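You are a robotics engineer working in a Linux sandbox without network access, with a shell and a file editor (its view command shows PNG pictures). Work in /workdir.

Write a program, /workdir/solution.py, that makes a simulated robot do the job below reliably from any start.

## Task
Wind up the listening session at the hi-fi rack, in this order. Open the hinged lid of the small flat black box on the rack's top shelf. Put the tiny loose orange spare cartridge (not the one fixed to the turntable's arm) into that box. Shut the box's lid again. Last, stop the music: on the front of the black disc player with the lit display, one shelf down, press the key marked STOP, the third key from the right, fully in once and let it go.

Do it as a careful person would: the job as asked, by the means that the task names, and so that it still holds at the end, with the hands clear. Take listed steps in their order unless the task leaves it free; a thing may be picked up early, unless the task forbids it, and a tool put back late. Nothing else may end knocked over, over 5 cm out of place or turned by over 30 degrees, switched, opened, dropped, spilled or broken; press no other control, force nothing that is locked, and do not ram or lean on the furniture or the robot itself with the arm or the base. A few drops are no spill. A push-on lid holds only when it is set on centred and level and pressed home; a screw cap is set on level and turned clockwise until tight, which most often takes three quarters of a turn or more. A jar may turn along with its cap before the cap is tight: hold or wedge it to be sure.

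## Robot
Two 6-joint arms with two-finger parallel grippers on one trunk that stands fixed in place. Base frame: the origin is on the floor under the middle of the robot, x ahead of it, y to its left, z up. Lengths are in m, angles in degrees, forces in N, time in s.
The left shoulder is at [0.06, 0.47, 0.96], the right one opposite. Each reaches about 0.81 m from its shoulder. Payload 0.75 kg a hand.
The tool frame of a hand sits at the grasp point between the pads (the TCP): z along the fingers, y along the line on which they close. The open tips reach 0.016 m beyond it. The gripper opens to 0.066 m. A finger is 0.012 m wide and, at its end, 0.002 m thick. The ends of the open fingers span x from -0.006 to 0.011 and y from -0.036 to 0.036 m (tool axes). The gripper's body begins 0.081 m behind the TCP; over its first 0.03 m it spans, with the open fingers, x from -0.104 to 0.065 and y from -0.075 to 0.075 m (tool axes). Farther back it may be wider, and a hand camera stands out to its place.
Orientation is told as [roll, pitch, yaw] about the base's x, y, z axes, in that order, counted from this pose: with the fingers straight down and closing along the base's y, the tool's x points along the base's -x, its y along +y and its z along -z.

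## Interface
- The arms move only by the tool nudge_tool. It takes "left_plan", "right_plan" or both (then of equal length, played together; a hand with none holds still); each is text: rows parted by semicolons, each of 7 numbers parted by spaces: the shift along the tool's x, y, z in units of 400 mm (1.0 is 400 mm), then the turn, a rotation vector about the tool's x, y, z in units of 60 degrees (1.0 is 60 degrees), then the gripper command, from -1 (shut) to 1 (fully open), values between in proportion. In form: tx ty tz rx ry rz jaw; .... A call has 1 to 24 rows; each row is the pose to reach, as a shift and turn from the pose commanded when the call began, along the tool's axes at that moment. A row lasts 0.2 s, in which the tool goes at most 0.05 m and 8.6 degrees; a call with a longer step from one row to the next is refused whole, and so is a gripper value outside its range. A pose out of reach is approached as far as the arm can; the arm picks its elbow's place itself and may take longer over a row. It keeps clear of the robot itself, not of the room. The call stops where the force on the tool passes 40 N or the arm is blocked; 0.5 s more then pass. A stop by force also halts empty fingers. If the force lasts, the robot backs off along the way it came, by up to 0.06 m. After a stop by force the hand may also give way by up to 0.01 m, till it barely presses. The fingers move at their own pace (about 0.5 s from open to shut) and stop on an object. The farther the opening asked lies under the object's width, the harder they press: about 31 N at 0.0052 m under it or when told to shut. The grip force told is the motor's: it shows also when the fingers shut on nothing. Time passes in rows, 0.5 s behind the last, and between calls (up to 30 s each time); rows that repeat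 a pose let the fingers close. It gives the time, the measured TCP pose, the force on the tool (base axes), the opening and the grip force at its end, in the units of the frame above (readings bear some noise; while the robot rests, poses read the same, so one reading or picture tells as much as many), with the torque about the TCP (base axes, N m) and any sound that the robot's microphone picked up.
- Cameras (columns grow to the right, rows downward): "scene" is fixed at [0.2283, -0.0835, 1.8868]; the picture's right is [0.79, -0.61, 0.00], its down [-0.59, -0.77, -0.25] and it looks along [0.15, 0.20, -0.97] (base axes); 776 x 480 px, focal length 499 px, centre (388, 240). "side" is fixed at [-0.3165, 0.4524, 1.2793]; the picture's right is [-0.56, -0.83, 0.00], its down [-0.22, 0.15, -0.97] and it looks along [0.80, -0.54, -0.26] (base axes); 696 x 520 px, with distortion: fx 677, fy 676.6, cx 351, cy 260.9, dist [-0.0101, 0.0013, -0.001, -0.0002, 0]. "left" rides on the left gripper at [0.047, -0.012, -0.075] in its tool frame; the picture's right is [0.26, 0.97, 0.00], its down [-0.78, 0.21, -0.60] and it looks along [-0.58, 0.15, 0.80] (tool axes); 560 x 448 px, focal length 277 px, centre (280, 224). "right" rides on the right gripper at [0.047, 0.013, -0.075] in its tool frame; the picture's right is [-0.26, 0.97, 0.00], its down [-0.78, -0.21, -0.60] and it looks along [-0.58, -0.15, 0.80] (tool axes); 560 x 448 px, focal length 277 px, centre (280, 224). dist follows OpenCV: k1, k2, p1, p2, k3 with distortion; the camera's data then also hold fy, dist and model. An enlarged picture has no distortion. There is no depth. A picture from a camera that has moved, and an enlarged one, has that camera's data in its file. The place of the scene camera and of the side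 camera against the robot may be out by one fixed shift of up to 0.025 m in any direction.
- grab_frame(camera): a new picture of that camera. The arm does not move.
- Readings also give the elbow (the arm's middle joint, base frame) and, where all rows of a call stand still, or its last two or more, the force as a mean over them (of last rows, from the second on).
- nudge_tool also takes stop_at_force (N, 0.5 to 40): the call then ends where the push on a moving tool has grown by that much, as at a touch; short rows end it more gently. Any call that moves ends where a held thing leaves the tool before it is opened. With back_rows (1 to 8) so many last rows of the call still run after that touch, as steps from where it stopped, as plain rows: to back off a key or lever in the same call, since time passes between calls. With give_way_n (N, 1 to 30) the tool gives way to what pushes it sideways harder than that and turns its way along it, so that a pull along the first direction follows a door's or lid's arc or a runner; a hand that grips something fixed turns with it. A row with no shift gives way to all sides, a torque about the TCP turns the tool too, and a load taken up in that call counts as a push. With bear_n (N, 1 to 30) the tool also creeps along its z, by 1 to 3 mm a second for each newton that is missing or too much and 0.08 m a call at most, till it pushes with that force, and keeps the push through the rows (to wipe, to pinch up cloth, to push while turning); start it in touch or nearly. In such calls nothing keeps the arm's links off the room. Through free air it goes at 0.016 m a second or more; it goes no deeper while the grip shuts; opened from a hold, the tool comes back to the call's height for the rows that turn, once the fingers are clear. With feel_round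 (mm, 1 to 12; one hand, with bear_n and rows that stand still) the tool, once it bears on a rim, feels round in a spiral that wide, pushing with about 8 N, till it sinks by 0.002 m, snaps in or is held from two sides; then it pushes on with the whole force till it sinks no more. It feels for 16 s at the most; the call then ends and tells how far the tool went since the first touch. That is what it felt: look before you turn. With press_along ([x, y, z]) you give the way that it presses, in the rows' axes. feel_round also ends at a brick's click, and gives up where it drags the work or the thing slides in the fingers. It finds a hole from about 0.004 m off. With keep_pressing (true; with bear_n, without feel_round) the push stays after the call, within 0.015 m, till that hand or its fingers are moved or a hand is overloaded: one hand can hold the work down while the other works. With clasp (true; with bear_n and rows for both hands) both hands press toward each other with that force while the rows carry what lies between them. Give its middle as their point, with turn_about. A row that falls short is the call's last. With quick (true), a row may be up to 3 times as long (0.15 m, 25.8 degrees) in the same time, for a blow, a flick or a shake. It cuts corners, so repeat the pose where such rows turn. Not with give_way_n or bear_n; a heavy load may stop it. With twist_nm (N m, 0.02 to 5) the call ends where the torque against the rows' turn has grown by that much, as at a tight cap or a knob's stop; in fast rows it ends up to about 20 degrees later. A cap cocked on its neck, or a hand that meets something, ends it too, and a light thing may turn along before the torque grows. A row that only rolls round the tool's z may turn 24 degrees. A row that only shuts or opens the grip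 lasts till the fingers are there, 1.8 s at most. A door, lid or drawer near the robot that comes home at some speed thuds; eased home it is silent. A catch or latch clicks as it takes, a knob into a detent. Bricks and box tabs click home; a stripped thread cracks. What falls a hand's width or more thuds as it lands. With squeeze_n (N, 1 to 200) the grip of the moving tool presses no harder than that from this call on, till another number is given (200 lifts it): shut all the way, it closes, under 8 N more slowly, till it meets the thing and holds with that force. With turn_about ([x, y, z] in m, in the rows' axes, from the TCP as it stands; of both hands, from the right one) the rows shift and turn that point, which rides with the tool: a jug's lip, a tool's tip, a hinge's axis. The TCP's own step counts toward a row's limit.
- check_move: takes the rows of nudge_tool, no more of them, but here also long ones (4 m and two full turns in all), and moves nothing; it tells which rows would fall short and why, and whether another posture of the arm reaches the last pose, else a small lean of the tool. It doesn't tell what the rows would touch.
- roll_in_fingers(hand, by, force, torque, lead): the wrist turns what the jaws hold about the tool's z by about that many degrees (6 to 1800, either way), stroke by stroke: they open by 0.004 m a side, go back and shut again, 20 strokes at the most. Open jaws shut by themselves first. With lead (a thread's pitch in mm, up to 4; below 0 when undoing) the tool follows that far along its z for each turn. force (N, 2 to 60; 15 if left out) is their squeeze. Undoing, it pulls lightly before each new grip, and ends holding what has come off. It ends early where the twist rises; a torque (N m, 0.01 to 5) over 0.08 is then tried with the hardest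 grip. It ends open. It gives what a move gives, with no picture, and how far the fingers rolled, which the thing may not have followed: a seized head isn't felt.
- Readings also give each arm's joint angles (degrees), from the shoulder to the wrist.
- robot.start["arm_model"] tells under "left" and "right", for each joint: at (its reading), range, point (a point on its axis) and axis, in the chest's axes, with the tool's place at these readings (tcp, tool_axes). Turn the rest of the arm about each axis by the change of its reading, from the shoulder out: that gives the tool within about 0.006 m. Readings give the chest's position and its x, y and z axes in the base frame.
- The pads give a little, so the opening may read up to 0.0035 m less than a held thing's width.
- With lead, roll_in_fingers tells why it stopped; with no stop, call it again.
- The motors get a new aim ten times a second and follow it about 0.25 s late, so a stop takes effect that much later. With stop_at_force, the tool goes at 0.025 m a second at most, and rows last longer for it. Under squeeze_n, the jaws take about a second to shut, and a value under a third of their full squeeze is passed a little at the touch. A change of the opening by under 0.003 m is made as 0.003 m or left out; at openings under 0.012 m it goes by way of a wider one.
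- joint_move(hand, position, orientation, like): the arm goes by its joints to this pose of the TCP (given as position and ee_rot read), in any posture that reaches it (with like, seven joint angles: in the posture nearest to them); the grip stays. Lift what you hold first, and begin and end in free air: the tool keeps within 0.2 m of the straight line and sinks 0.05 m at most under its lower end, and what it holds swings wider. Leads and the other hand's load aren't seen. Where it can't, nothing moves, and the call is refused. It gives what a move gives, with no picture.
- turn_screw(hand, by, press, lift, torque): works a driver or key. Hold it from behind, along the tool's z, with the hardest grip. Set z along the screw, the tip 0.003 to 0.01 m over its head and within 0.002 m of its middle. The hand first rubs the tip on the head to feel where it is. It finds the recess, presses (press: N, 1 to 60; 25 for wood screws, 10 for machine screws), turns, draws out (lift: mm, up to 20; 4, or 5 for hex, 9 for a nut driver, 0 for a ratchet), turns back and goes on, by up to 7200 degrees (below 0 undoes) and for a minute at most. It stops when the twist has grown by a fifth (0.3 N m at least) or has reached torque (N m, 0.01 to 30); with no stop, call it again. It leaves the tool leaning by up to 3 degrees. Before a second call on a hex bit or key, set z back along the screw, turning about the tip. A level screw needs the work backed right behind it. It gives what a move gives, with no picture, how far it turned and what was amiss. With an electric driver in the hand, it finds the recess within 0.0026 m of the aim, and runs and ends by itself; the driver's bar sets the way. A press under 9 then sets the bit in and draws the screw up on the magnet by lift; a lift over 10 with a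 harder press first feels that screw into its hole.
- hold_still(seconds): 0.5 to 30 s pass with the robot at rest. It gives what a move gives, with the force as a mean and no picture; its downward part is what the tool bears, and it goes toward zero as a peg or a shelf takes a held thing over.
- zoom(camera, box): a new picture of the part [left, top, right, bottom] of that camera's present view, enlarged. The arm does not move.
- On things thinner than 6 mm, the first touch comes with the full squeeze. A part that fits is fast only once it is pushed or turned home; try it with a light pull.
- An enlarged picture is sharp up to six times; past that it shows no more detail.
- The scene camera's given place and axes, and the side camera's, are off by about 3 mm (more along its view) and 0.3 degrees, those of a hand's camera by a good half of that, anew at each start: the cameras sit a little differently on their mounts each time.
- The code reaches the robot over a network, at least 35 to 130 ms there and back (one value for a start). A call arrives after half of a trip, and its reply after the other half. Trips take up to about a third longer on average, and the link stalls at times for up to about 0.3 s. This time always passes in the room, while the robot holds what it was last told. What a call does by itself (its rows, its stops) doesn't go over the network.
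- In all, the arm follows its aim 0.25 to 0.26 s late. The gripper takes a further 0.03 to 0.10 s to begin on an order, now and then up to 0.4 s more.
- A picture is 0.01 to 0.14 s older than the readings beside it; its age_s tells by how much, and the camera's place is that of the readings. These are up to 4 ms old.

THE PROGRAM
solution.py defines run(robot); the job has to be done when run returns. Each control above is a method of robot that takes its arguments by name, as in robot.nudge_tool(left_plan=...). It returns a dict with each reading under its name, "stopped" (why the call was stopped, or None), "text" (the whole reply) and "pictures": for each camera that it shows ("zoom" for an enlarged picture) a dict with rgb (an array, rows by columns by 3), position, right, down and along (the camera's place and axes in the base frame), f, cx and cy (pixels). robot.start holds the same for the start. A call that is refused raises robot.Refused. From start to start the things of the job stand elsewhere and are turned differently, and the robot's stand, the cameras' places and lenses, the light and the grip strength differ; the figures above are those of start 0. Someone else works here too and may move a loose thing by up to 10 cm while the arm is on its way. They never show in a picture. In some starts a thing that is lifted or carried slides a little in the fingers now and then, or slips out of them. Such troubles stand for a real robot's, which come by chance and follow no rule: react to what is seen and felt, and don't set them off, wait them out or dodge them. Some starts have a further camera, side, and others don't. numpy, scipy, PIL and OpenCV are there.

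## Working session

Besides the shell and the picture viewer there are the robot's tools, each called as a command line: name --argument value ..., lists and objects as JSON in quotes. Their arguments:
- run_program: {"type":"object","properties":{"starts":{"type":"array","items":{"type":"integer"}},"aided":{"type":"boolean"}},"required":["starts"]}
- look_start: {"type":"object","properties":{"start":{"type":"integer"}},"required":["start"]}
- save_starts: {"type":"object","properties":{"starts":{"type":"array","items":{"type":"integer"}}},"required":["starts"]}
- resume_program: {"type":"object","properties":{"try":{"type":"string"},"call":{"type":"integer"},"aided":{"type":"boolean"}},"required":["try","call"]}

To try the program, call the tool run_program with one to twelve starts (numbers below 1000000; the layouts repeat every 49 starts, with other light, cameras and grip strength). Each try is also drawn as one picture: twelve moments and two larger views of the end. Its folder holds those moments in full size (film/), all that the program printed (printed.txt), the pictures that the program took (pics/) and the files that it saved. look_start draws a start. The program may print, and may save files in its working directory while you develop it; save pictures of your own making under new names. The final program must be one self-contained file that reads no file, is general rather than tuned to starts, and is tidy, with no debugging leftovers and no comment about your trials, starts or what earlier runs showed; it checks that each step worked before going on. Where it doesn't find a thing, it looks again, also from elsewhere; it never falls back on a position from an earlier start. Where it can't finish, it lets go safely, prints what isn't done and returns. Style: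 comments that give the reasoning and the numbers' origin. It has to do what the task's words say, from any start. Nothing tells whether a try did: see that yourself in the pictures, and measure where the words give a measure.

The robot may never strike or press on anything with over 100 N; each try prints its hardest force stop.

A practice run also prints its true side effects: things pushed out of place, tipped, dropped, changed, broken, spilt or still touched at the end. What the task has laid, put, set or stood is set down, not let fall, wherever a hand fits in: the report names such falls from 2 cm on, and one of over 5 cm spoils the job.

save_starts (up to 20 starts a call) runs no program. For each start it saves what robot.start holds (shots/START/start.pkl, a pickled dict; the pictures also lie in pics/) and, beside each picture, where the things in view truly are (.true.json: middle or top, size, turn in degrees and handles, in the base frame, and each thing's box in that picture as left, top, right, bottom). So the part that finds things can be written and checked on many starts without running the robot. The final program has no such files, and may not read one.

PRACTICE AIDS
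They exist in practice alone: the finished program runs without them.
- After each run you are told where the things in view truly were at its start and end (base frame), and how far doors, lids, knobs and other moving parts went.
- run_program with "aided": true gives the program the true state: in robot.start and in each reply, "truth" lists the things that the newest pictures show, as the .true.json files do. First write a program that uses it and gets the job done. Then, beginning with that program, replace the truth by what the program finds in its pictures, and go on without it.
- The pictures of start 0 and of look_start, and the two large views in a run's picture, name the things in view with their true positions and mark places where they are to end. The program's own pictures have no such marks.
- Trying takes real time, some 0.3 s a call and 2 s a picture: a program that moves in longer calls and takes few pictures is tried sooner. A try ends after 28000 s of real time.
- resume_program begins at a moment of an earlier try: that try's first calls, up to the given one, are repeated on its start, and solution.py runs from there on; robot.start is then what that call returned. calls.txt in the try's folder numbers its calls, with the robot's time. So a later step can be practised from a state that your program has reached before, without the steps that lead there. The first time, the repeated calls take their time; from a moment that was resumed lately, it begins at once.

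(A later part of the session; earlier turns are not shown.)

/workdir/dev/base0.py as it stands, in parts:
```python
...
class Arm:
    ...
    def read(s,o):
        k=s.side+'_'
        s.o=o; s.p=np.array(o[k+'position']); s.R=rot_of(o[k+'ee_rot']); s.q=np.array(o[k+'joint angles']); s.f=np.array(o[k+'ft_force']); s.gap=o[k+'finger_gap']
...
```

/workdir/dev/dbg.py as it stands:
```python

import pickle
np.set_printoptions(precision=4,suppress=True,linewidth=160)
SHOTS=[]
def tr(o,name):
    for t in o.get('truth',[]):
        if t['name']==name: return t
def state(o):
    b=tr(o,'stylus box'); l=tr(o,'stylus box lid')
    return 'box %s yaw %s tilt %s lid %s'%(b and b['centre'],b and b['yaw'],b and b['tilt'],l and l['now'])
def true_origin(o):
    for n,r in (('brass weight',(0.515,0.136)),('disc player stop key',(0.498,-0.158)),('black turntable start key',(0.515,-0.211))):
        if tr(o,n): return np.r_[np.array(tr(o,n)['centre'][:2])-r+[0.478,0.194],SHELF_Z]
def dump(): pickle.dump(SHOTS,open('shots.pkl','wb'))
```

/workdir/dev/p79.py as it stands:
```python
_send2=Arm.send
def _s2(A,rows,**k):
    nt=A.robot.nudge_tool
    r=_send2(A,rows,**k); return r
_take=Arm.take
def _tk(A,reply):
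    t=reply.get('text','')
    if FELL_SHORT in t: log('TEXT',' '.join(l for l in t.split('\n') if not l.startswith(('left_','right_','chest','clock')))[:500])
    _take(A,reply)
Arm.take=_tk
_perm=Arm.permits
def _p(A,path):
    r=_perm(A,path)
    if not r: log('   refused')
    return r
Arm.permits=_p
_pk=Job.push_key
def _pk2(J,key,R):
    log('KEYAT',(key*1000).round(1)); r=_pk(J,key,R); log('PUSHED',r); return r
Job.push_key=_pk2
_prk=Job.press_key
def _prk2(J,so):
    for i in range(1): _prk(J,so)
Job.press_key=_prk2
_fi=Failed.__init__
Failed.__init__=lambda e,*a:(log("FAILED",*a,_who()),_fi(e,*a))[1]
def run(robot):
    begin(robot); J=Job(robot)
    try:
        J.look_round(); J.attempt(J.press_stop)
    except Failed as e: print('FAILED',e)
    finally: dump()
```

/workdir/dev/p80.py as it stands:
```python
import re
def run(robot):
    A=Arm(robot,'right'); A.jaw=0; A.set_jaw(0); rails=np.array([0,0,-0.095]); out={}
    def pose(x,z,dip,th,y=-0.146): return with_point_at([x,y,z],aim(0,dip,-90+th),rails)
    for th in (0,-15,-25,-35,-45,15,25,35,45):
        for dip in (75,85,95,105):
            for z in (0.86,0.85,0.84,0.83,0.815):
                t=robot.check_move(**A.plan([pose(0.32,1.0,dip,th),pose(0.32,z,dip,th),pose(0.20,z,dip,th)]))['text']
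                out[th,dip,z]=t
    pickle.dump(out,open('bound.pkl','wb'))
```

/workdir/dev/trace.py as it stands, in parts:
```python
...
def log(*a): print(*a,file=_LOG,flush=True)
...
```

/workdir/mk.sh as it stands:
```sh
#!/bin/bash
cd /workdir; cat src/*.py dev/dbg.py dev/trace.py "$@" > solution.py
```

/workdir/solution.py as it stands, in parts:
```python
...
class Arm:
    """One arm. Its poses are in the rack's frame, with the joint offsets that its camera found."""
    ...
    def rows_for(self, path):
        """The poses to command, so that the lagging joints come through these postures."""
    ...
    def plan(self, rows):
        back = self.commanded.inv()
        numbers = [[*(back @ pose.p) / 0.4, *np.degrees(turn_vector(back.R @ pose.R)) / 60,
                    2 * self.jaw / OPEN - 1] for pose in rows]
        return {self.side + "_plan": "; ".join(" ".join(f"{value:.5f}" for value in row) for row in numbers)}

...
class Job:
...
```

run_program --starts '[500,40,41,42,43,44,45,46,47,48]'

```text
start 500: the program ran to its end; ended at 347 s after 189 calls; force stops 0; side effects: none; picture: runs/092_start500/film.png
truly, at the start (base frame, m): stylus box lid middle [0.479, 0.245, 0.916], turned to -0.0 degrees (shut 0.0, open 105.0); spare cartridge middle [0.454, -0.095, 0.893], turned 169.0 degrees; stylus box middle [0.48, 0.245, 0.899], turned -90.0 degrees; disc player stop key middle [0.498, -0.158, 0.701], slid to -0.0 (shut 0.0, open 0.002); brass weight middle [0.515, 0.136, 0.986], turned -90.0 degrees; black turntable start key middle [0.515, -0.211, 0.98], slid to -0.0 (shut 0.0, open 0.002); black turntable speed key middle [0.515, -0.171, 0.98], slid to -0.0 (shut 0.0, open 0.002); fir cone middle [0.551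, -0.778, 0.967], turned -96.0 degrees
truly, at the end (base frame, m): stylus box lid middle [0.478, 0.242, 0.916], turned to -0.0 degrees (shut 0.0, open 105.0); spare cartridge middle [0.467, 0.249, 0.899], turned -108.0 degrees; stylus box middle [0.479, 0.242, 0.899], turned -88.0 degrees; disc player stop key middle [0.498, -0.158, 0.701], slid to -0.0 (shut 0.0, open 0.002); black turntable start key middle [0.515, -0.211, 0.98], slid to -0.0 (shut 0.0, open 0.002)
truly, parts that move: stylus box lid turns from 0 (shut) to 105 (open) degrees: -0 at the start, -0 to 90.1 on the way, -0 at the end; disc player stop key slides from 0 (shut) to 2 (open) mm: -0 at the start, -0 to 2 on the way, -0 at the end; black turntable start key slides from 0 (shut) to 2 (open) mm: -0 at the start, -0 to -0 on the way, -0 at the end; black turntable speed key slides from 0 (shut) to 2 (open) mm: -0 at the start, -0 to -0 on the way, -0 at the end; turntable lid turns from 0 (shut) to 75 (open) degrees: -0 at the start, -0 to -0 on the way, -0 at the end; black turntable platter turns from 0 (shut) to 360 (open) degrees: -0 at the start, -0 to -0 on the way, 0 at the end; disc tray slides from 0 (shut) to 150 (open) mm: 0 at the start, 0 to 0 on the way, 0 at the end; disc player open key slides from 0 (shut) to 2 (open) mm: -0 at the start, -0 to -0 on the way, -0 at the end
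Done.

start 40: the program ran to its end; ended at 399 s after 208 calls; force stops 1, the hardest at 40 N; side effects: none; picture: runs/092_start40/film.png
truly, at the start (base frame, m): stylus box lid middle [0.504, 0.3, 0.916], turned to -0.0 degrees (shut 0.0, open 105.0); spare cartridge middle [0.507, -0.03, 0.893], turned -90.0 degrees; stylus box middle [0.505, 0.3, 0.899], turned -87.0 degrees; disc player stop key middle [0.548, -0.108, 0.701], slid to -0.0 (shut 0.0, open 0.002); brass weight middle [0.565, 0.186, 0.986], turned -90.0 degrees; fir cone middle [0.601, -0.728, 0.967], turned -96.0 degrees; black turntable start key middle [0.565, -0.161, 0.98], slid to -0.0 (shut 0.0, open 0.002)
truly, at the end (base frame, m): stylus box lid middle [0.508, 0.297, 0.916], turned to -0.0 degrees (shut 0.0, open 105.0); spare cartridge middle [0.499, 0.3, 0.899], turned -13.0 degrees; stylus box middle [0.509, 0.297, 0.899], turned -83.0 degrees; disc player stop key middle [0.548, -0.108, 0.701], slid to -0.0 (shut 0.0, open 0.002)
truly, parts that move: stylus box lid turns from 0 (shut) to 105 (open) degrees: -0 at the start, -0 to 90 on the way, -0 at the end; disc player stop key slides from 0 (shut) to 2 (open) mm: -0 at the start, -0 to 2 on the way, -0 at the end; black turntable start key slides from 0 (shut) to 2 (open) mm: -0 at the start, -0 to -0 on the way, -0 at the end; turntable lid turns from 0 (shut) to 75 (open) degrees: -0 at the start, -0 to -0 on the way, -0 at the end; black turntable platter turns from 0 (shut) to 360 (open) degrees: -0 at the start, -0 to -0 on the way, 0 at the end; black turntable speed key slides from 0 (shut) to 2 (open) mm: -0 at the start, -0 to -0 on the way, -0 at the end; disc tray slides from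 0 (shut) to 150 (open) mm: 0 at the start, 0 to 0 on the way, 0 at the end; disc player open key slides from 0 (shut) to 2 (open) mm: -0 at the start, -0 to -0 on the way, -0 at the end
Done.

start 41: the program ran to its end; ended at 361 s after 191 calls; force stops 0; side effects: none; picture: runs/092_start41/film.png
truly, at the start (base frame, m): stylus box lid middle [0.486, 0.309, 0.916], turned to -0.0 degrees (shut 0.0, open 105.0); spare cartridge middle [0.457, -0.03, 0.893], turned -90.0 degrees; stylus box middle [0.487, 0.309, 0.899], turned -88.0 degrees; disc player stop key middle [0.498, -0.108, 0.701], slid to -0.0 (shut 0.0, open 0.002); brass weight middle [0.515, 0.186, 0.986], turned -90.0 degrees; fir cone middle [0.551, -0.728, 0.967], turned -96.0 degrees; black turntable start key middle [0.515, -0.161, 0.98], slid to -0.0 (shut 0.0, open 0.002); black turntable speed key middle [0.515, -0.121, 0.98], slid to -0.0 (shut 0.0, open 0.002)
truly, at the end (base frame, m): stylus box lid middle [0.485, 0.306, 0.916], turned to -0.0 degrees (shut 0.0, open 105.0); spare cartridge middle [0.476, 0.317, 0.899], turned -20.0 degrees; stylus box middle [0.486, 0.306, 0.899], turned -92.0 degrees; disc player stop key middle [0.498, -0.108, 0.701], slid to -0.0 (shut 0.0, open 0.002); fir cone middle [0.551, -0.728, 0.967], turned -96.0 degrees
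truly, parts that move: stylus box lid turns from 0 (shut) to 105 (open) degrees: -0 at the start, -0 to 90 on the way, -0 at the end; disc player stop key slides from 0 (shut) to 2 (open) mm: -0 at the start, -0 to 2 on the way, -0 at the end; black turntable start key slides from 0 (shut) to 2 (open) mm: -0 at the start, -0 to -0 on the way, -0 at the end; black turntable speed key slides from 0 (shut) to 2 (open) mm: -0 at the start, -0 to -0 on the way, -0 at the end; black turntable platter turns from 0 (shut) to 360 (open) degrees: -0 at the start, -0 to -0 on the way, 0 at the end; turntable lid turns from 0 (shut) to 75 (open) degrees: -0 at the start, -0 to -0 on the way, -0 at the end; disc tray slides from 0 (shut) to 150 (open) mm: 0 at the start, 0 to 0 on the way, 0 at the end; disc player open key slides from 0 (shut) to 2 (open) mm: -0 at the start, -0 to -0 on the way, -0 at the end
Done.

start 42: the program ran to its end; ended at 359 s after 191 calls; force stops 0; side effects: none; picture: runs/092_start42/film.png
truly, at the start (base frame, m): stylus box lid middle [0.439, 0.304, 0.916], turned to -0.0 degrees (shut 0.0, open 105.0); spare cartridge middle [0.407, -0.03, 0.893], turned -90.0 degrees; stylus box middle [0.438, 0.304, 0.899], turned 83.0 degrees; disc player stop key middle [0.448, -0.108, 0.701], slid to -0.0 (shut 0.0, open 0.002); brass weight middle [0.465, 0.186, 0.986], turned -90.0 degrees; fir cone middle [0.501, -0.728, 0.967], turned -96.0 degrees; black turntable start key middle [0.465, -0.161, 0.98], slid to -0.0 (shut 0.0, open 0.002); black turntable speed key middle [0.465, -0.121, 0.98], slid to -0.0 (shut 0.0, open 0.002); record middle [0.64, 0.054, 0.995], turned -90.0 degrees; turntable lid middle [0.621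, 0.004, 1.028], turned to -0.0 degrees (shut 0.0, open 75.0); black turntable platter middle [0.64, 0.054, 0.981], turned to -0.0 degrees (shut 0.0, open 360.0); fir cone middle [0.49, 0.085, 0.791], turned -86.0 degrees
truly, at the end (base frame, m): stylus box lid middle [0.438, 0.302, 0.916], turned to -0.0 degrees (shut 0.0, open 105.0); spare cartridge middle [0.454, 0.29, 0.899], turned 161.0 degrees; stylus box middle [0.437, 0.302, 0.899], turned 90.0 degrees; disc player stop key middle [0.448, -0.108, 0.701], slid to -0.0 (shut 0.0, open 0.002); fir cone middle [0.501, -0.728, 0.967], turned -96.0 degrees; brass weight middle [0.465, 0.186, 0.986], turned -90.0 degrees; black turntable start key middle [0.465, -0.161, 0.98], slid to -0.0 (shut 0.0, open 0.002)
truly, parts that move: stylus box lid turns from 0 (shut) to 105 (open) degrees: -0 at the start, -0 to 90 on the way, -0 at the end; disc player stop key slides from 0 (shut) to 2 (open) mm: -0 at the start, -0 to 2 on the way, -0 at the end; black turntable start key slides from 0 (shut) to 2 (open) mm: -0 at the start, -0 to -0 on the way, -0 at the end; black turntable speed key slides from 0 (shut) to 2 (open) mm: -0 at the start, -0 to -0 on the way, -0 at the end; turntable lid turns from 0 (shut) to 75 (open) degrees: -0 at the start, -0 to -0 on the way, -0 at the end; black turntable platter turns from 0 (shut) to 360 (open) degrees: -0 at the start, -0 to -0 on the way, 0 at the end; disc tray slides from 0 (shut) to 150 (open) mm: 0 at the start, 0 to 0 on the way, 0 at the end; disc player power key slides from 0 (shut) to 2 (open) mm: -0 at the start, -0 to -0 on the way, -0 at the end
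Done.

start 43: the program ran to its end; ended at 438 s after 368 calls; force stops 0; side effects: none; picture: runs/092_start43/film.png
truly, at the start (base frame, m): stylus box lid middle [0.329, 0.195, 0.916], turned to -0.0 degrees (shut 0.0, open 105.0); spare cartridge middle [0.3, -0.195, 0.893], turned 143.0 degrees; stylus box middle [0.33, 0.195, 0.899], turned -90.0 degrees; disc player stop key middle [0.348, -0.208, 0.701], slid to -0.0 (shut 0.0, open 0.002); brass weight middle [0.365, 0.086, 0.986], turned -90.0 degrees; black turntable speed key middle [0.365, -0.221, 0.98], slid to -0.0 (shut 0.0, open 0.002); turntable lid middle [0.521, -0.096, 1.028], turned to -0.0 degrees (shut 0.0, open 75.0); black turntable start key middle [0.365, -0.261, 0.98], slid to -0.0 (shut 0.0, open 0.002); record middle [0.54, -0.046, 0.995], turned -90.0 degrees; black turntable platter middle [0.54, -0.046, 0.981], turned to -0.0 degrees (shut 0.0, open 360.0); black turntable middle [0.527, -0.096, 0.952], turned -90.0 degrees; fir cone middle [0.4, -0.19, 0.789], turned -88.0 degrees; black turntable cue lever middle [0.582, -0.276, 0.985], turned to -0.0 degrees (shut 0.0, open 50.0); black turntable arm tube middle [0.636, -0.246, 1.022], turned to -0.1 degrees (shut 0.0, open 14.0); black turntable tonearm middle [0.643, -0.246, 1.016], turned to -0.0 degrees (shut 0.0, open 51.0); disc player open key middle [0.348, -0.08, 0.701], slid to -0.0 (shut 0.0, open 0.002)
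truly, at the end (base frame, m): stylus box lid middle [0.336, 0.191, 0.916], turned to -0.0 degrees (shut 0.0, open 105.0); spare cartridge middle [0.325, 0.194, 0.899], turned -119.0 degrees; stylus box middle [0.337, 0.191, 0.899], turned -87.0 degrees; disc player stop key middle [0.348, -0.208, 0.701], slid to -0.0 (shut 0.0, open 0.002); disc player open key middle [0.348, -0.08, 0.701], slid to -0.0 (shut 0.0, open 0.002); disc player play key middle [0.348, -0.13, 0.701], slid to -0.0 (shut 0.0, open 0.002); disc player pause key middle [0.348, -0.17, 0.701], slid to -0.0 (shut 0.0, open 0.002); fir cone middle [0.39, -0.015, 0.791], turned -86.0 degrees; fir cone middle [0.4, -0.19, 0.789], turned -88.0 degrees; disc player back key middle [0.348, -0.248, 0.701], slid to -0.0 (shut 0.0, open 0.002); fir cone middle [0.445, -0.088, 0.79], turned -93.0 degrees; disc tray middle [0.441, 0.025, 0.726], slid to 0.0 (shut 0.0, open 0.15); disc player next key middle [0.348, -0.284, 0.701], slid to -0.0 (shut 0.0, open 0.002); disc player power key middle [0.348, 0.085, 0.675], slid to -0.0 (shut 0.0, open 0.002); disc player middle [0.525, -0.1, 0.698], turned -90.0 degrees; red ornament middle [0.35, -0.349, 0.649], turned -90.0 degrees
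truly, parts that move: stylus box lid turns from 0 (shut) to 105 (open) degrees: -0 at the start, -0 to 90.1 on the way, -0 at the end; disc player stop key slides from 0 (shut) to 2 (open) mm: -0 at the start, -0 to 2 on the way, -0 at the end; black turntable speed key slides from 0 (shut) to 2 (open) mm: -0 at the start, -0 to -0 on the way, -0 at the end; turntable lid turns from 0 (shut) to 75 (open) degrees: -0 at the start, -0 to -0 on the way, -0 at the end; black turntable start key slides from 0 (shut) to 2 (open) mm: -0 at the start, -0 to -0 on the way, -0 at the end; black turntable platter turns from 0 (shut) to 360 (open) degrees: -0 at the start, -0 to -0 on the way, 0 at the end; black turntable cue lever turns from 0 (shut) to 50 (open) degrees: -0 at the start, -0 to -0 on the way, -0 at the end; black turntable arm tube turns from 0 (shut) to 14 (open) degrees: -0.1 at the start, -0.1 to -0.1 on the way, -0.1 at the end
Done.

start 44: the program ran to its end; ended at 350 s after 181 calls; force stops 0; side effects: none; picture: runs/092_start44/film.png
truly, at the start (base frame, m): stylus box lid middle [0.515, 0.305, 0.916], turned to -0.0 degrees (shut 0.0, open 105.0); spare cartridge middle [0.451, -0.124, 0.893], turned 0.0 degrees; stylus box middle [0.516, 0.305, 0.899], turned -99.0 degrees; disc player stop key middle [0.498, -0.108, 0.701], slid to -0.0 (shut 0.0, open 0.002); brass weight middle [0.515, 0.186, 0.986], turned -90.0 degrees; fir cone middle [0.551, -0.728, 0.967], turned -96.0 degrees; black turntable start key middle [0.515, -0.161, 0.98], slid to -0.0 (shut 0.0, open 0.002); black turntable speed key middle [0.515, -0.121, 0.98], slid to -0.0 (shut 0.0, open 0.002); fir cone middle [0.54, 0.085, 0.791],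 turned -86.0 degrees
truly, at the end (base frame, m): stylus box lid middle [0.514, 0.308, 0.916], turned to -0.0 degrees (shut 0.0, open 105.0); spare cartridge middle [0.501, 0.31, 0.899], turned 63.0 degrees; stylus box middle [0.515, 0.308, 0.899], turned -96.0 degrees; disc player stop key middle [0.498, -0.108, 0.701], slid to -0.0 (shut 0.0, open 0.002); fir cone middle [0.551, -0.728, 0.967], turned -96.0 degrees
truly, parts that move: stylus box lid turns from 0 (shut) to 105 (open) degrees: -0 at the start, -0 to 90.1 on the way, -0 at the end; disc player stop key slides from 0 (shut) to 2 (open) mm: -0 at the start, -0 to 2 on the way, -0 at the end; black turntable start key slides from 0 (shut) to 2 (open) mm: -0 at the start, -0 to -0 on the way, -0 at the end; black turntable speed key slides from 0 (shut) to 2 (open) mm: -0 at the start, -0 to -0 on the way, -0 at the end; turntable lid turns from 0 (shut) to 75 (open) degrees: -0 at the start, -0 to -0 on the way, -0 at the end; black turntable platter turns from 0 (shut) to 360 (open) degrees: -0 at the start, -0 to -0 on the way, 0 at the end; disc tray slides from 0 (shut) to 150 (open) mm: 0 at the start, 0 to 0 on the way, 0 at the end; disc player open key slides from 0 (shut) to 2 (open) mm: -0 at the start, -0 to -0 on the way, -0 at the end
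Done.

start 45: the program ran to its end; ended at 337 s after 179 calls; force stops 0; side effects: none; picture: runs/092_start45/film.png
truly, at the start (base frame, m): stylus box lid middle [0.533, 0.267, 0.916], turned to -0.0 degrees (shut 0.0, open 105.0); spare cartridge middle [0.457, -0.08, 0.893], turned -90.0 degrees; stylus box middle [0.532, 0.267, 0.899], turned 93.0 degrees; disc player stop key middle [0.498, -0.158, 0.701], slid to -0.0 (shut 0.0, open 0.002); black turntable speed key middle [0.515, -0.171, 0.98], slid to -0.0 (shut 0.0, open 0.002); black turntable start key middle [0.515, -0.211, 0.98], slid to -0.0 (shut 0.0, open 0.002); brass weight middle [0.515, 0.136, 0.986], turned -90.0 degrees; turntable lid middle [0.671, -0.046, 1.028], turned to -0.0 degrees (shut 0.0, open 75.0); fir cone middle [0.553, 0.872, 0.967], turned -86.0 degrees; record middle [0.69, 0.004, 0.995], turned -90.0 degrees; black turntable platter middle [0.69, 0.004, 0.981], turned to -0.0 degrees (shut 0.0, open 360.0); fir cone middle [0.55, -0.14, 0.789], turned -88.0 degrees; black turntable middle [0.677, -0.046, 0.952], turned -90.0 degrees
truly, at the end (base frame, m): stylus box lid middle [0.535, 0.274, 0.916], turned to -0.0 degrees (shut 0.0, open 105.0); spare cartridge middle [0.55, 0.266, 0.899], turned 174.0 degrees; stylus box middle [0.534, 0.274, 0.899], turned 103.0 degrees; disc player stop key middle [0.498, -0.158, 0.701], slid to -0.0 (shut 0.0, open 0.002); black turntable start key middle [0.515, -0.211, 0.98], slid to -0.0 (shut 0.0, open 0.002)
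truly, parts that move: stylus box lid turns from 0 (shut) to 105 (open) degrees: -0 at the start, -0 to 90 on the way, -0 at the end; disc player stop key slides from 0 (shut) to 2 (open) mm: -0 at the start, -0 to 2 on the way, -0 at the end; black turntable speed key slides from 0 (shut) to 2 (open) mm: -0 at the start, -0 to -0 on the way, -0 at the end; black turntable start key slides from 0 (shut) to 2 (open) mm: -0 at the start, -0 to -0 on the way, -0 at the end; turntable lid turns from 0 (shut) to 75 (open) degrees: -0 at the start, -0 to -0 on the way, -0 at the end; black turntable platter turns from 0 (shut) to 360 (open) degrees: -0 at the start, -0 to -0 on the way, 0 at the end; disc tray slides from 0 (shut) to 150 (open) mm: 0 at the start, 0 to 0 on the way, 0 at the end; disc player open key slides from 0 (shut) to 2 (open) mm: -0 at the start, -0 to -0 on the way, -0 at the end
Done.

start 46: the program ran to its end; ended at 355 s after 186 calls; force stops 0; side effects: none; picture: runs/092_start46/film.png
truly, at the start (base frame, m): stylus box lid middle [0.416, 0.3, 0.916], turned to -0.0 degrees (shut 0.0, open 105.0); spare cartridge middle [0.407, -0.03, 0.893], turned -90.0 degrees; stylus box middle [0.415, 0.3, 0.899], turned 85.0 degrees; disc player stop key middle [0.448, -0.108, 0.701], slid to -0.0 (shut 0.0, open 0.002); brass weight middle [0.465, 0.186, 0.986], turned -90.0 degrees; fir cone middle [0.501, -0.728, 0.967], turned -96.0 degrees; black turntable start key middle [0.465, -0.161, 0.98], slid to -0.0 (shut 0.0, open 0.002); black turntable speed key middle [0.465, -0.121, 0.98], slid to -0.0 (shut 0.0, open 0.002); record middle [0.64, 0.054, 0.995], turned -90.0 degrees; black turntable platter middle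 [0.64, 0.054, 0.981], turned to -0.0 degrees (shut 0.0, open 360.0)
truly, at the end (base frame, m): stylus box lid middle [0.419, 0.302, 0.916], turned to -0.0 degrees (shut 0.0, open 105.0); spare cartridge middle [0.383, 0.312, 0.899], turned 151.0 degrees; stylus box middle [0.418, 0.302, 0.899], turned 89.0 degrees; disc player stop key middle [0.448, -0.108, 0.701], slid to -0.0 (shut 0.0, open 0.002); fir cone middle [0.501, -0.728, 0.967], turned -96.0 degrees; brass weight middle [0.465, 0.186, 0.986], turned -90.0 degrees; black turntable start key middle [0.465, -0.161, 0.98], slid to -0.0 (shut 0.0, open 0.002)
truly, parts that move: stylus box lid turns from 0 (shut) to 105 (open) degrees: -0 at the start, -0 to 90 on the way, -0 at the end; disc player stop key slides from 0 (shut) to 2 (open) mm: -0 at the start, -0 to 2 on the way, -0 at the end; black turntable start key slides from 0 (shut) to 2 (open) mm: -0 at the start, -0 to -0 on the way, -0 at the end; black turntable speed key slides from 0 (shut) to 2 (open) mm: -0 at the start, -0 to -0 on the way, -0 at the end; black turntable platter turns from 0 (shut) to 360 (open) degrees: -0 at the start, -0 to -0 on the way, 0 at the end; turntable lid turns from 0 (shut) to 75 (open) degrees: -0 at the start, -0 to -0 on the way, -0 at the end; disc tray slides from 0 (shut) to 150 (open) mm: 0 at the start, 0 to 0 on the way, 0 at the end; disc player power key slides from 0 (shut) to 2 (open) mm: -0 at the start, -0 to -0 on the way, -0 at the end
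Done.

start 47: the program ran to its end; ended at 447 s after 218 calls; force stops 1, the hardest at 40 N; side effects: none; picture: runs/092_start47/film.png
truly, at the start (base frame, m): stylus box lid middle [0.373, 0.059, 0.916], turned to -0.0 degrees (shut 0.0, open 105.0); spare cartridge middle [0.357, -0.28, 0.893], turned -90.0 degrees; stylus box middle [0.374, 0.059, 0.899], turned -98.0 degrees; disc player stop key middle [0.398, -0.358, 0.701], slid to -0.0 (shut 0.0, open 0.002); brass weight middle [0.415, -0.064, 0.986], turned -90.0 degrees; black turntable speed key middle [0.415, -0.371, 0.98], slid to -0.0 (shut 0.0, open 0.002); black turntable start key middle [0.415, -0.411, 0.98], slid to -0.0 (shut 0.0, open 0.002); turntable lid middle [0.571, -0.246, 1.028], turned to -0.0 degrees (shut 0.0, open 75.0); record middle [0.59, -0.196, 0.995], turned -90.0 degrees; black turntable platter middle [0.59, -0.196, 0.981], turned to -0.0 degrees (shut 0.0, open 360.0); black turntable middle [0.577, -0.246, 0.952], turned -90.0 degrees; fir cone middle [0.44, -0.165, 0.791], turned -86.0 degrees; black turntable cue lever middle [0.632, -0.426, 0.985], turned to -0.0 degrees (shut 0.0, open 50.0); disc player open key middle [0.398, -0.23, 0.701], slid to -0.0 (shut 0.0, open 0.002)
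truly, at the end (base frame, m): stylus box lid middle [0.371, 0.062, 0.916], turned to -0.0 degrees (shut 0.0, open 105.0); spare cartridge middle [0.365, 0.073, 0.899], turned -35.0 degrees; stylus box middle [0.372, 0.062, 0.899], turned -105.0 degrees; disc player stop key middle [0.398, -0.358, 0.701], slid to -0.0 (shut 0.0, open 0.002); black turntable start key middle [0.415, -0.411, 0.98], slid to -0.0 (shut 0.0, open 0.002); black turntable speed key middle [0.415, -0.371, 0.98], slid to -0.0 (shut 0.0, open 0.002); fir cone middle [0.453, 0.672, 0.967], turned -86.0 degrees; turntable lid middle [0.571, -0.246, 1.028], turned to -0.0 degrees (shut 0.0, open 75.0)
truly, parts that move: stylus box lid turns from 0 (shut) to 105 (open) degrees: -0 at the start, -0 to 90 on the way, -0 at the end; disc player stop key slides from 0 (shut) to 2 (open) mm: -0 at the start, -0 to 2 on the way, -0 at the end; black turntable speed key slides from 0 (shut) to 2 (open) mm: -0 at the start, -0 to -0 on the way, -0 at the end; black turntable start key slides from 0 (shut) to 2 (open) mm: -0 at the start, -0 to -0 on the way, -0 at the end; turntable lid turns from 0 (shut) to 75 (open) degrees: -0 at the start, -0 to -0 on the way, -0 at the end; black turntable platter turns from 0 (shut) to 360 (open) degrees: -0 at the start, -0 to -0 on the way, 0 at the end; black turntable cue lever turns from 0 (shut) to 50 (open) degrees: -0 at the start, -0 to -0 on the way, -0 at the end; disc player open key slides from 0 (shut) to 2 (open) mm: -0 at the start, -0 to -0 on the way, -0 at the end
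Done.

start 48: the program ran to its end; ended at 433 s after 208 calls; force stops 0; side effects: none; picture: runs/092_start48/film.png
truly, at the start (base frame, m): stylus box lid middle [0.363, 0.159, 0.916], turned to -0.0 degrees (shut 0.0, open 105.0); spare cartridge middle [0.357, -0.18, 0.893], turned -90.0 degrees; stylus box middle [0.364, 0.159, 0.899], turned -88.0 degrees; disc player stop key middle [0.398, -0.258, 0.701], slid to -0.0 (shut 0.0, open 0.002); brass weight middle [0.415, 0.036, 0.986], turned -90.0 degrees; black turntable speed key middle [0.415, -0.271, 0.98], slid to -0.0 (shut 0.0, open 0.002); black turntable start key middle [0.415, -0.311, 0.98], slid to -0.0 (shut 0.0, open 0.002); turntable lid middle [0.571, -0.146, 1.028], turned to -0.0 degrees (shut 0.0, open 75.0); record middle [0.59, -0.096, 0.995], turned -90.0 degrees; black turntable platter middle [0.59, -0.096, 0.981], turned to -0.0 degrees (shut 0.0, open 360.0); black turntable middle [0.577, -0.146, 0.952], turned -90.0 degrees; fir cone middle [0.44, -0.065, 0.791], turned -86.0 degrees; fir cone middle [0.495, -0.138, 0.79], turned -93.0 degrees; fir cone middle [0.45, -0.24, 0.789], turned -88.0 degrees
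truly, at the end (base frame, m): stylus box lid middle [0.359, 0.161, 0.916], turned to -0.0 degrees (shut 0.0, open 105.0); spare cartridge middle [0.348, 0.17, 0.899], turned -20.0 degrees; stylus box middle [0.36, 0.161, 0.899], turned -91.0 degrees; disc player stop key middle [0.398, -0.258, 0.701], slid to -0.0 (shut 0.0, open 0.002); black turntable start key middle [0.415, -0.311, 0.98], slid to -0.0 (shut 0.0, open 0.002); black turntable speed key middle [0.415, -0.271, 0.98], slid to -0.0 (shut 0.0, open 0.002)
truly, parts that move: stylus box lid turns from 0 (shut) to 105 (open) degrees: -0 at the start, -0 to 90.1 on the way, -0 at the end; disc player stop key slides from 0 (shut) to 2 (open) mm: -0 at the start, -0 to 2 on the way, -0 at the end; black turntable speed key slides from 0 (shut) to 2 (open) mm: -0 at the start, -0 to -0 on the way, -0 at the end; black turntable start key slides from 0 (shut) to 2 (open) mm: -0 at the start, -0 to -0 on the way, -0 at the end; turntable lid turns from 0 (shut) to 75 (open) degrees: -0 at the start, -0 to -0 on the way, -0 at the end; black turntable platter turns from 0 (shut) to 360 (open) degrees: -0 at the start, -0 to -0 on the way, 0 at the end; disc tray slides from 0 (shut) to 150 (open) mm: 0 at the start, 0 to 0 on the way, 0 at the end; disc player open key slides from 0 (shut) to 2 (open) mm: -0 at the start, -0 to -0 on the way, -0 at the end
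Done.
```

```bash
cd /workdir; ls runs/092_start43; awk '{print $0}' runs/092_start43/calls.txt | cut -c1-150 | sed -n '165,370p' | awk '/check_move/{c++;next}{print (c?"c"c" ":"   ") $0; c=0}' | cut -c1-130
```

```text
calls.txt
film
film.png
pics
printed.txt
solution.py
   165 333.7 s nudge_tool
c1 167 335.1 s nudge_tool
c1 169 336.6 s nudge_tool
c1 171 338.0 s nudge_tool
c1 173 339.5 s nudge_tool
c1 175 340.9 s nudge_tool
c1 177 342.4 s nudge_tool
c1 179 343.8 s nudge_tool
c1 181 345.2 s nudge_tool
c1 183 346.7 s nudge_tool
c1 185 348.1 s nudge_tool
c1 187 349.6 s nudge_tool
c1 189 351.0 s nudge_tool
c1 191 352.6 s nudge_tool
c1 193 354.1 s nudge_tool
c1 195 355.5 s nudge_tool
c14 210 357.6 s nudge_tool
   211 358.3 s joint_move
c25 237 361.2 s nudge_tool
   238 361.9 s joint_move
c25 264 364.8 s nudge_tool
   265 365.5 s joint_move
c25 291 368.4 s nudge_tool
   292 369.2 s joint_move
c11 304 371.0 s nudge_tool
   305 387.6 s nudge_tool
c11 317 398.2 s nudge_tool
c8 326 400.1 s nudge_tool
c7 334 402.0 s nudge_tool
c5 340 403.8 s nudge_tool
c1 342 404.8 s nudge_tool
   343 405.6 s joint_move
c1 345 407.1 s nudge_tool
c1 347 408.5 s nudge_tool
c1 349 409.9 s nudge_tool
c1 351 411.4 s nudge_tool
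c1 353 412.8 s nudge_tool
c1 355 413.9 s nudge_tool
   356 417.7 s nudge_tool
   357 419.3 s nudge_tool
   358 419.4 s grab_frame
   359 422.0 s nudge_tool
   360 424.0 s nudge_tool
   361 426.0 s nudge_tool
   362 427.0 s nudge_tool
   363 427.9 s nudge_tool
   364 428.9 s nudge_tool
   365 430.1 s nudge_tool
   366 431.6 s nudge_tool
   367 432.8 s nudge_tool
   368 438.2 s nudge_tool
```

View /workdir/runs/092_start43/film.png

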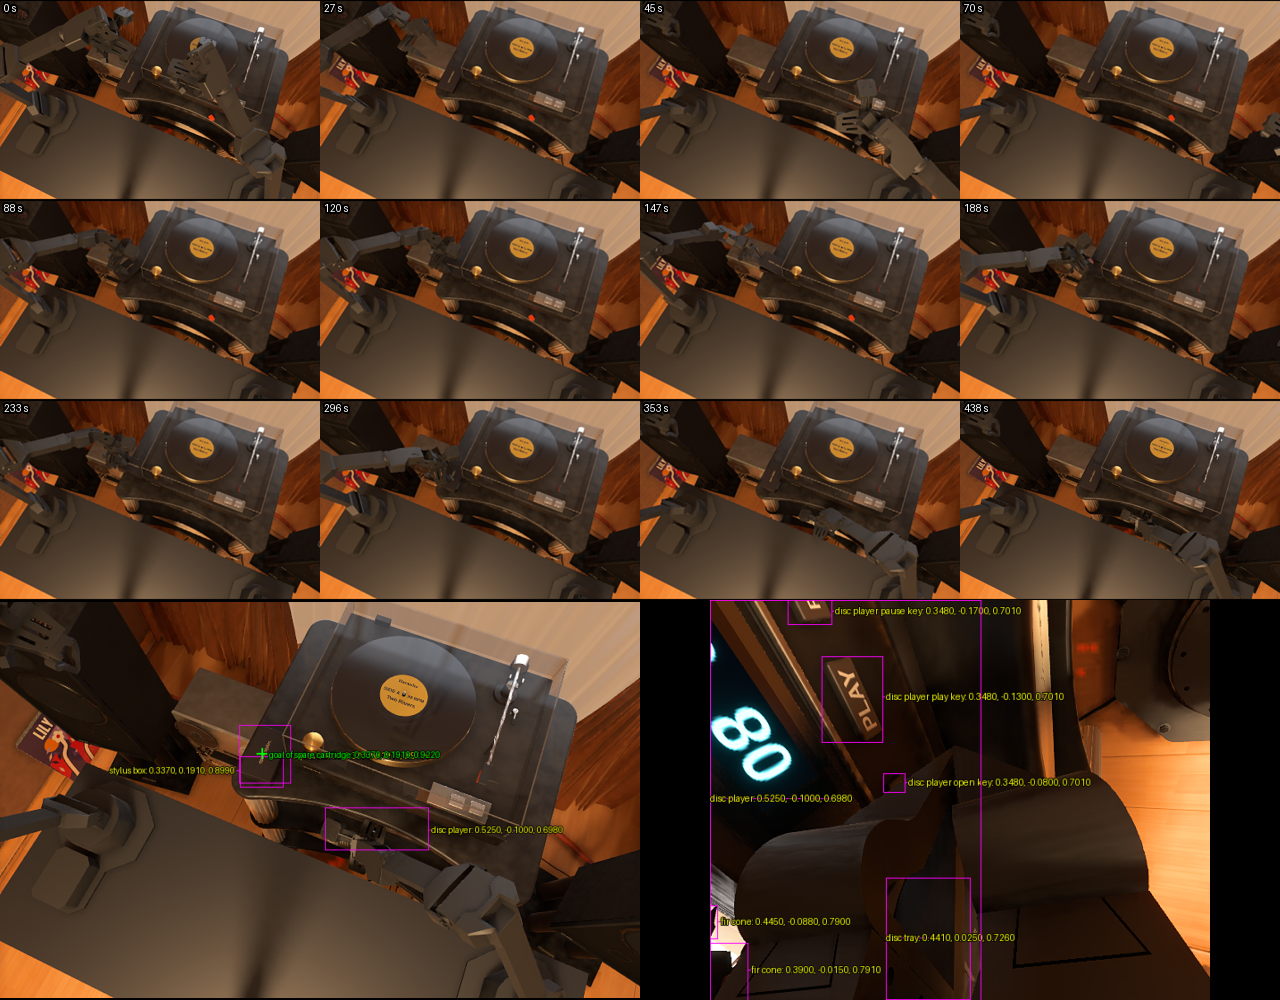

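```bash
cd /workdir; cp solution.py final_092.py; python3 - <<'EOF'
s=open('dev/p79.py').read()
a=s.index('_perm=Arm.permits'); b=s.index('_pk=Job.push_key')
s=s[:a]+'''def _p(A,path):
    goal, way = A.goal, A.way
    rows = A.rows_for(path)
    A.goal, A.way = goal, way
    t=A.robot.check_move(**A.plan(rows[:24]))["text"]
    r="fall short" not in t
    if not r:
        rl=np.array([0,0,-0.095]); f=lambda P:'%d/%d/d%d'%((P@rl)[0]*1000,(P@rl)[2]*1000,np.degrees(np.arctan2(-P.R[2,2],P.R[0,2])))
        log('   refused',f(A.commanded),'->',' '.join(f(P) for P in rows),'|',' '.join(t.split())[:260])
    return r
Arm.permits=_p
_ptk=Job.plan_to_key
def _ptk2(J):
    w=_ptk(J); rl=np.array([0,0,-0.095]); A=J.right
    log('WAY',' '.join('%d/%d/d%d'%(((P@rl)+A.origin)[0]*1000,((P@rl)+A.origin)[2]*1000,np.degrees(np.arctan2(-P.R[2,2],P.R[0,2]))) for P in w if (P@rl)[2]<0.02), 'y',w[0].p[1].round(3),'R',w[-1].R[0].round(2)); return w
Job.plan_to_key=_ptk2
'''+s[b:]
open('dev/p80.py','w').write(s)
EOF
./mk.sh dev/p80.py
```

```text
(no output)
```

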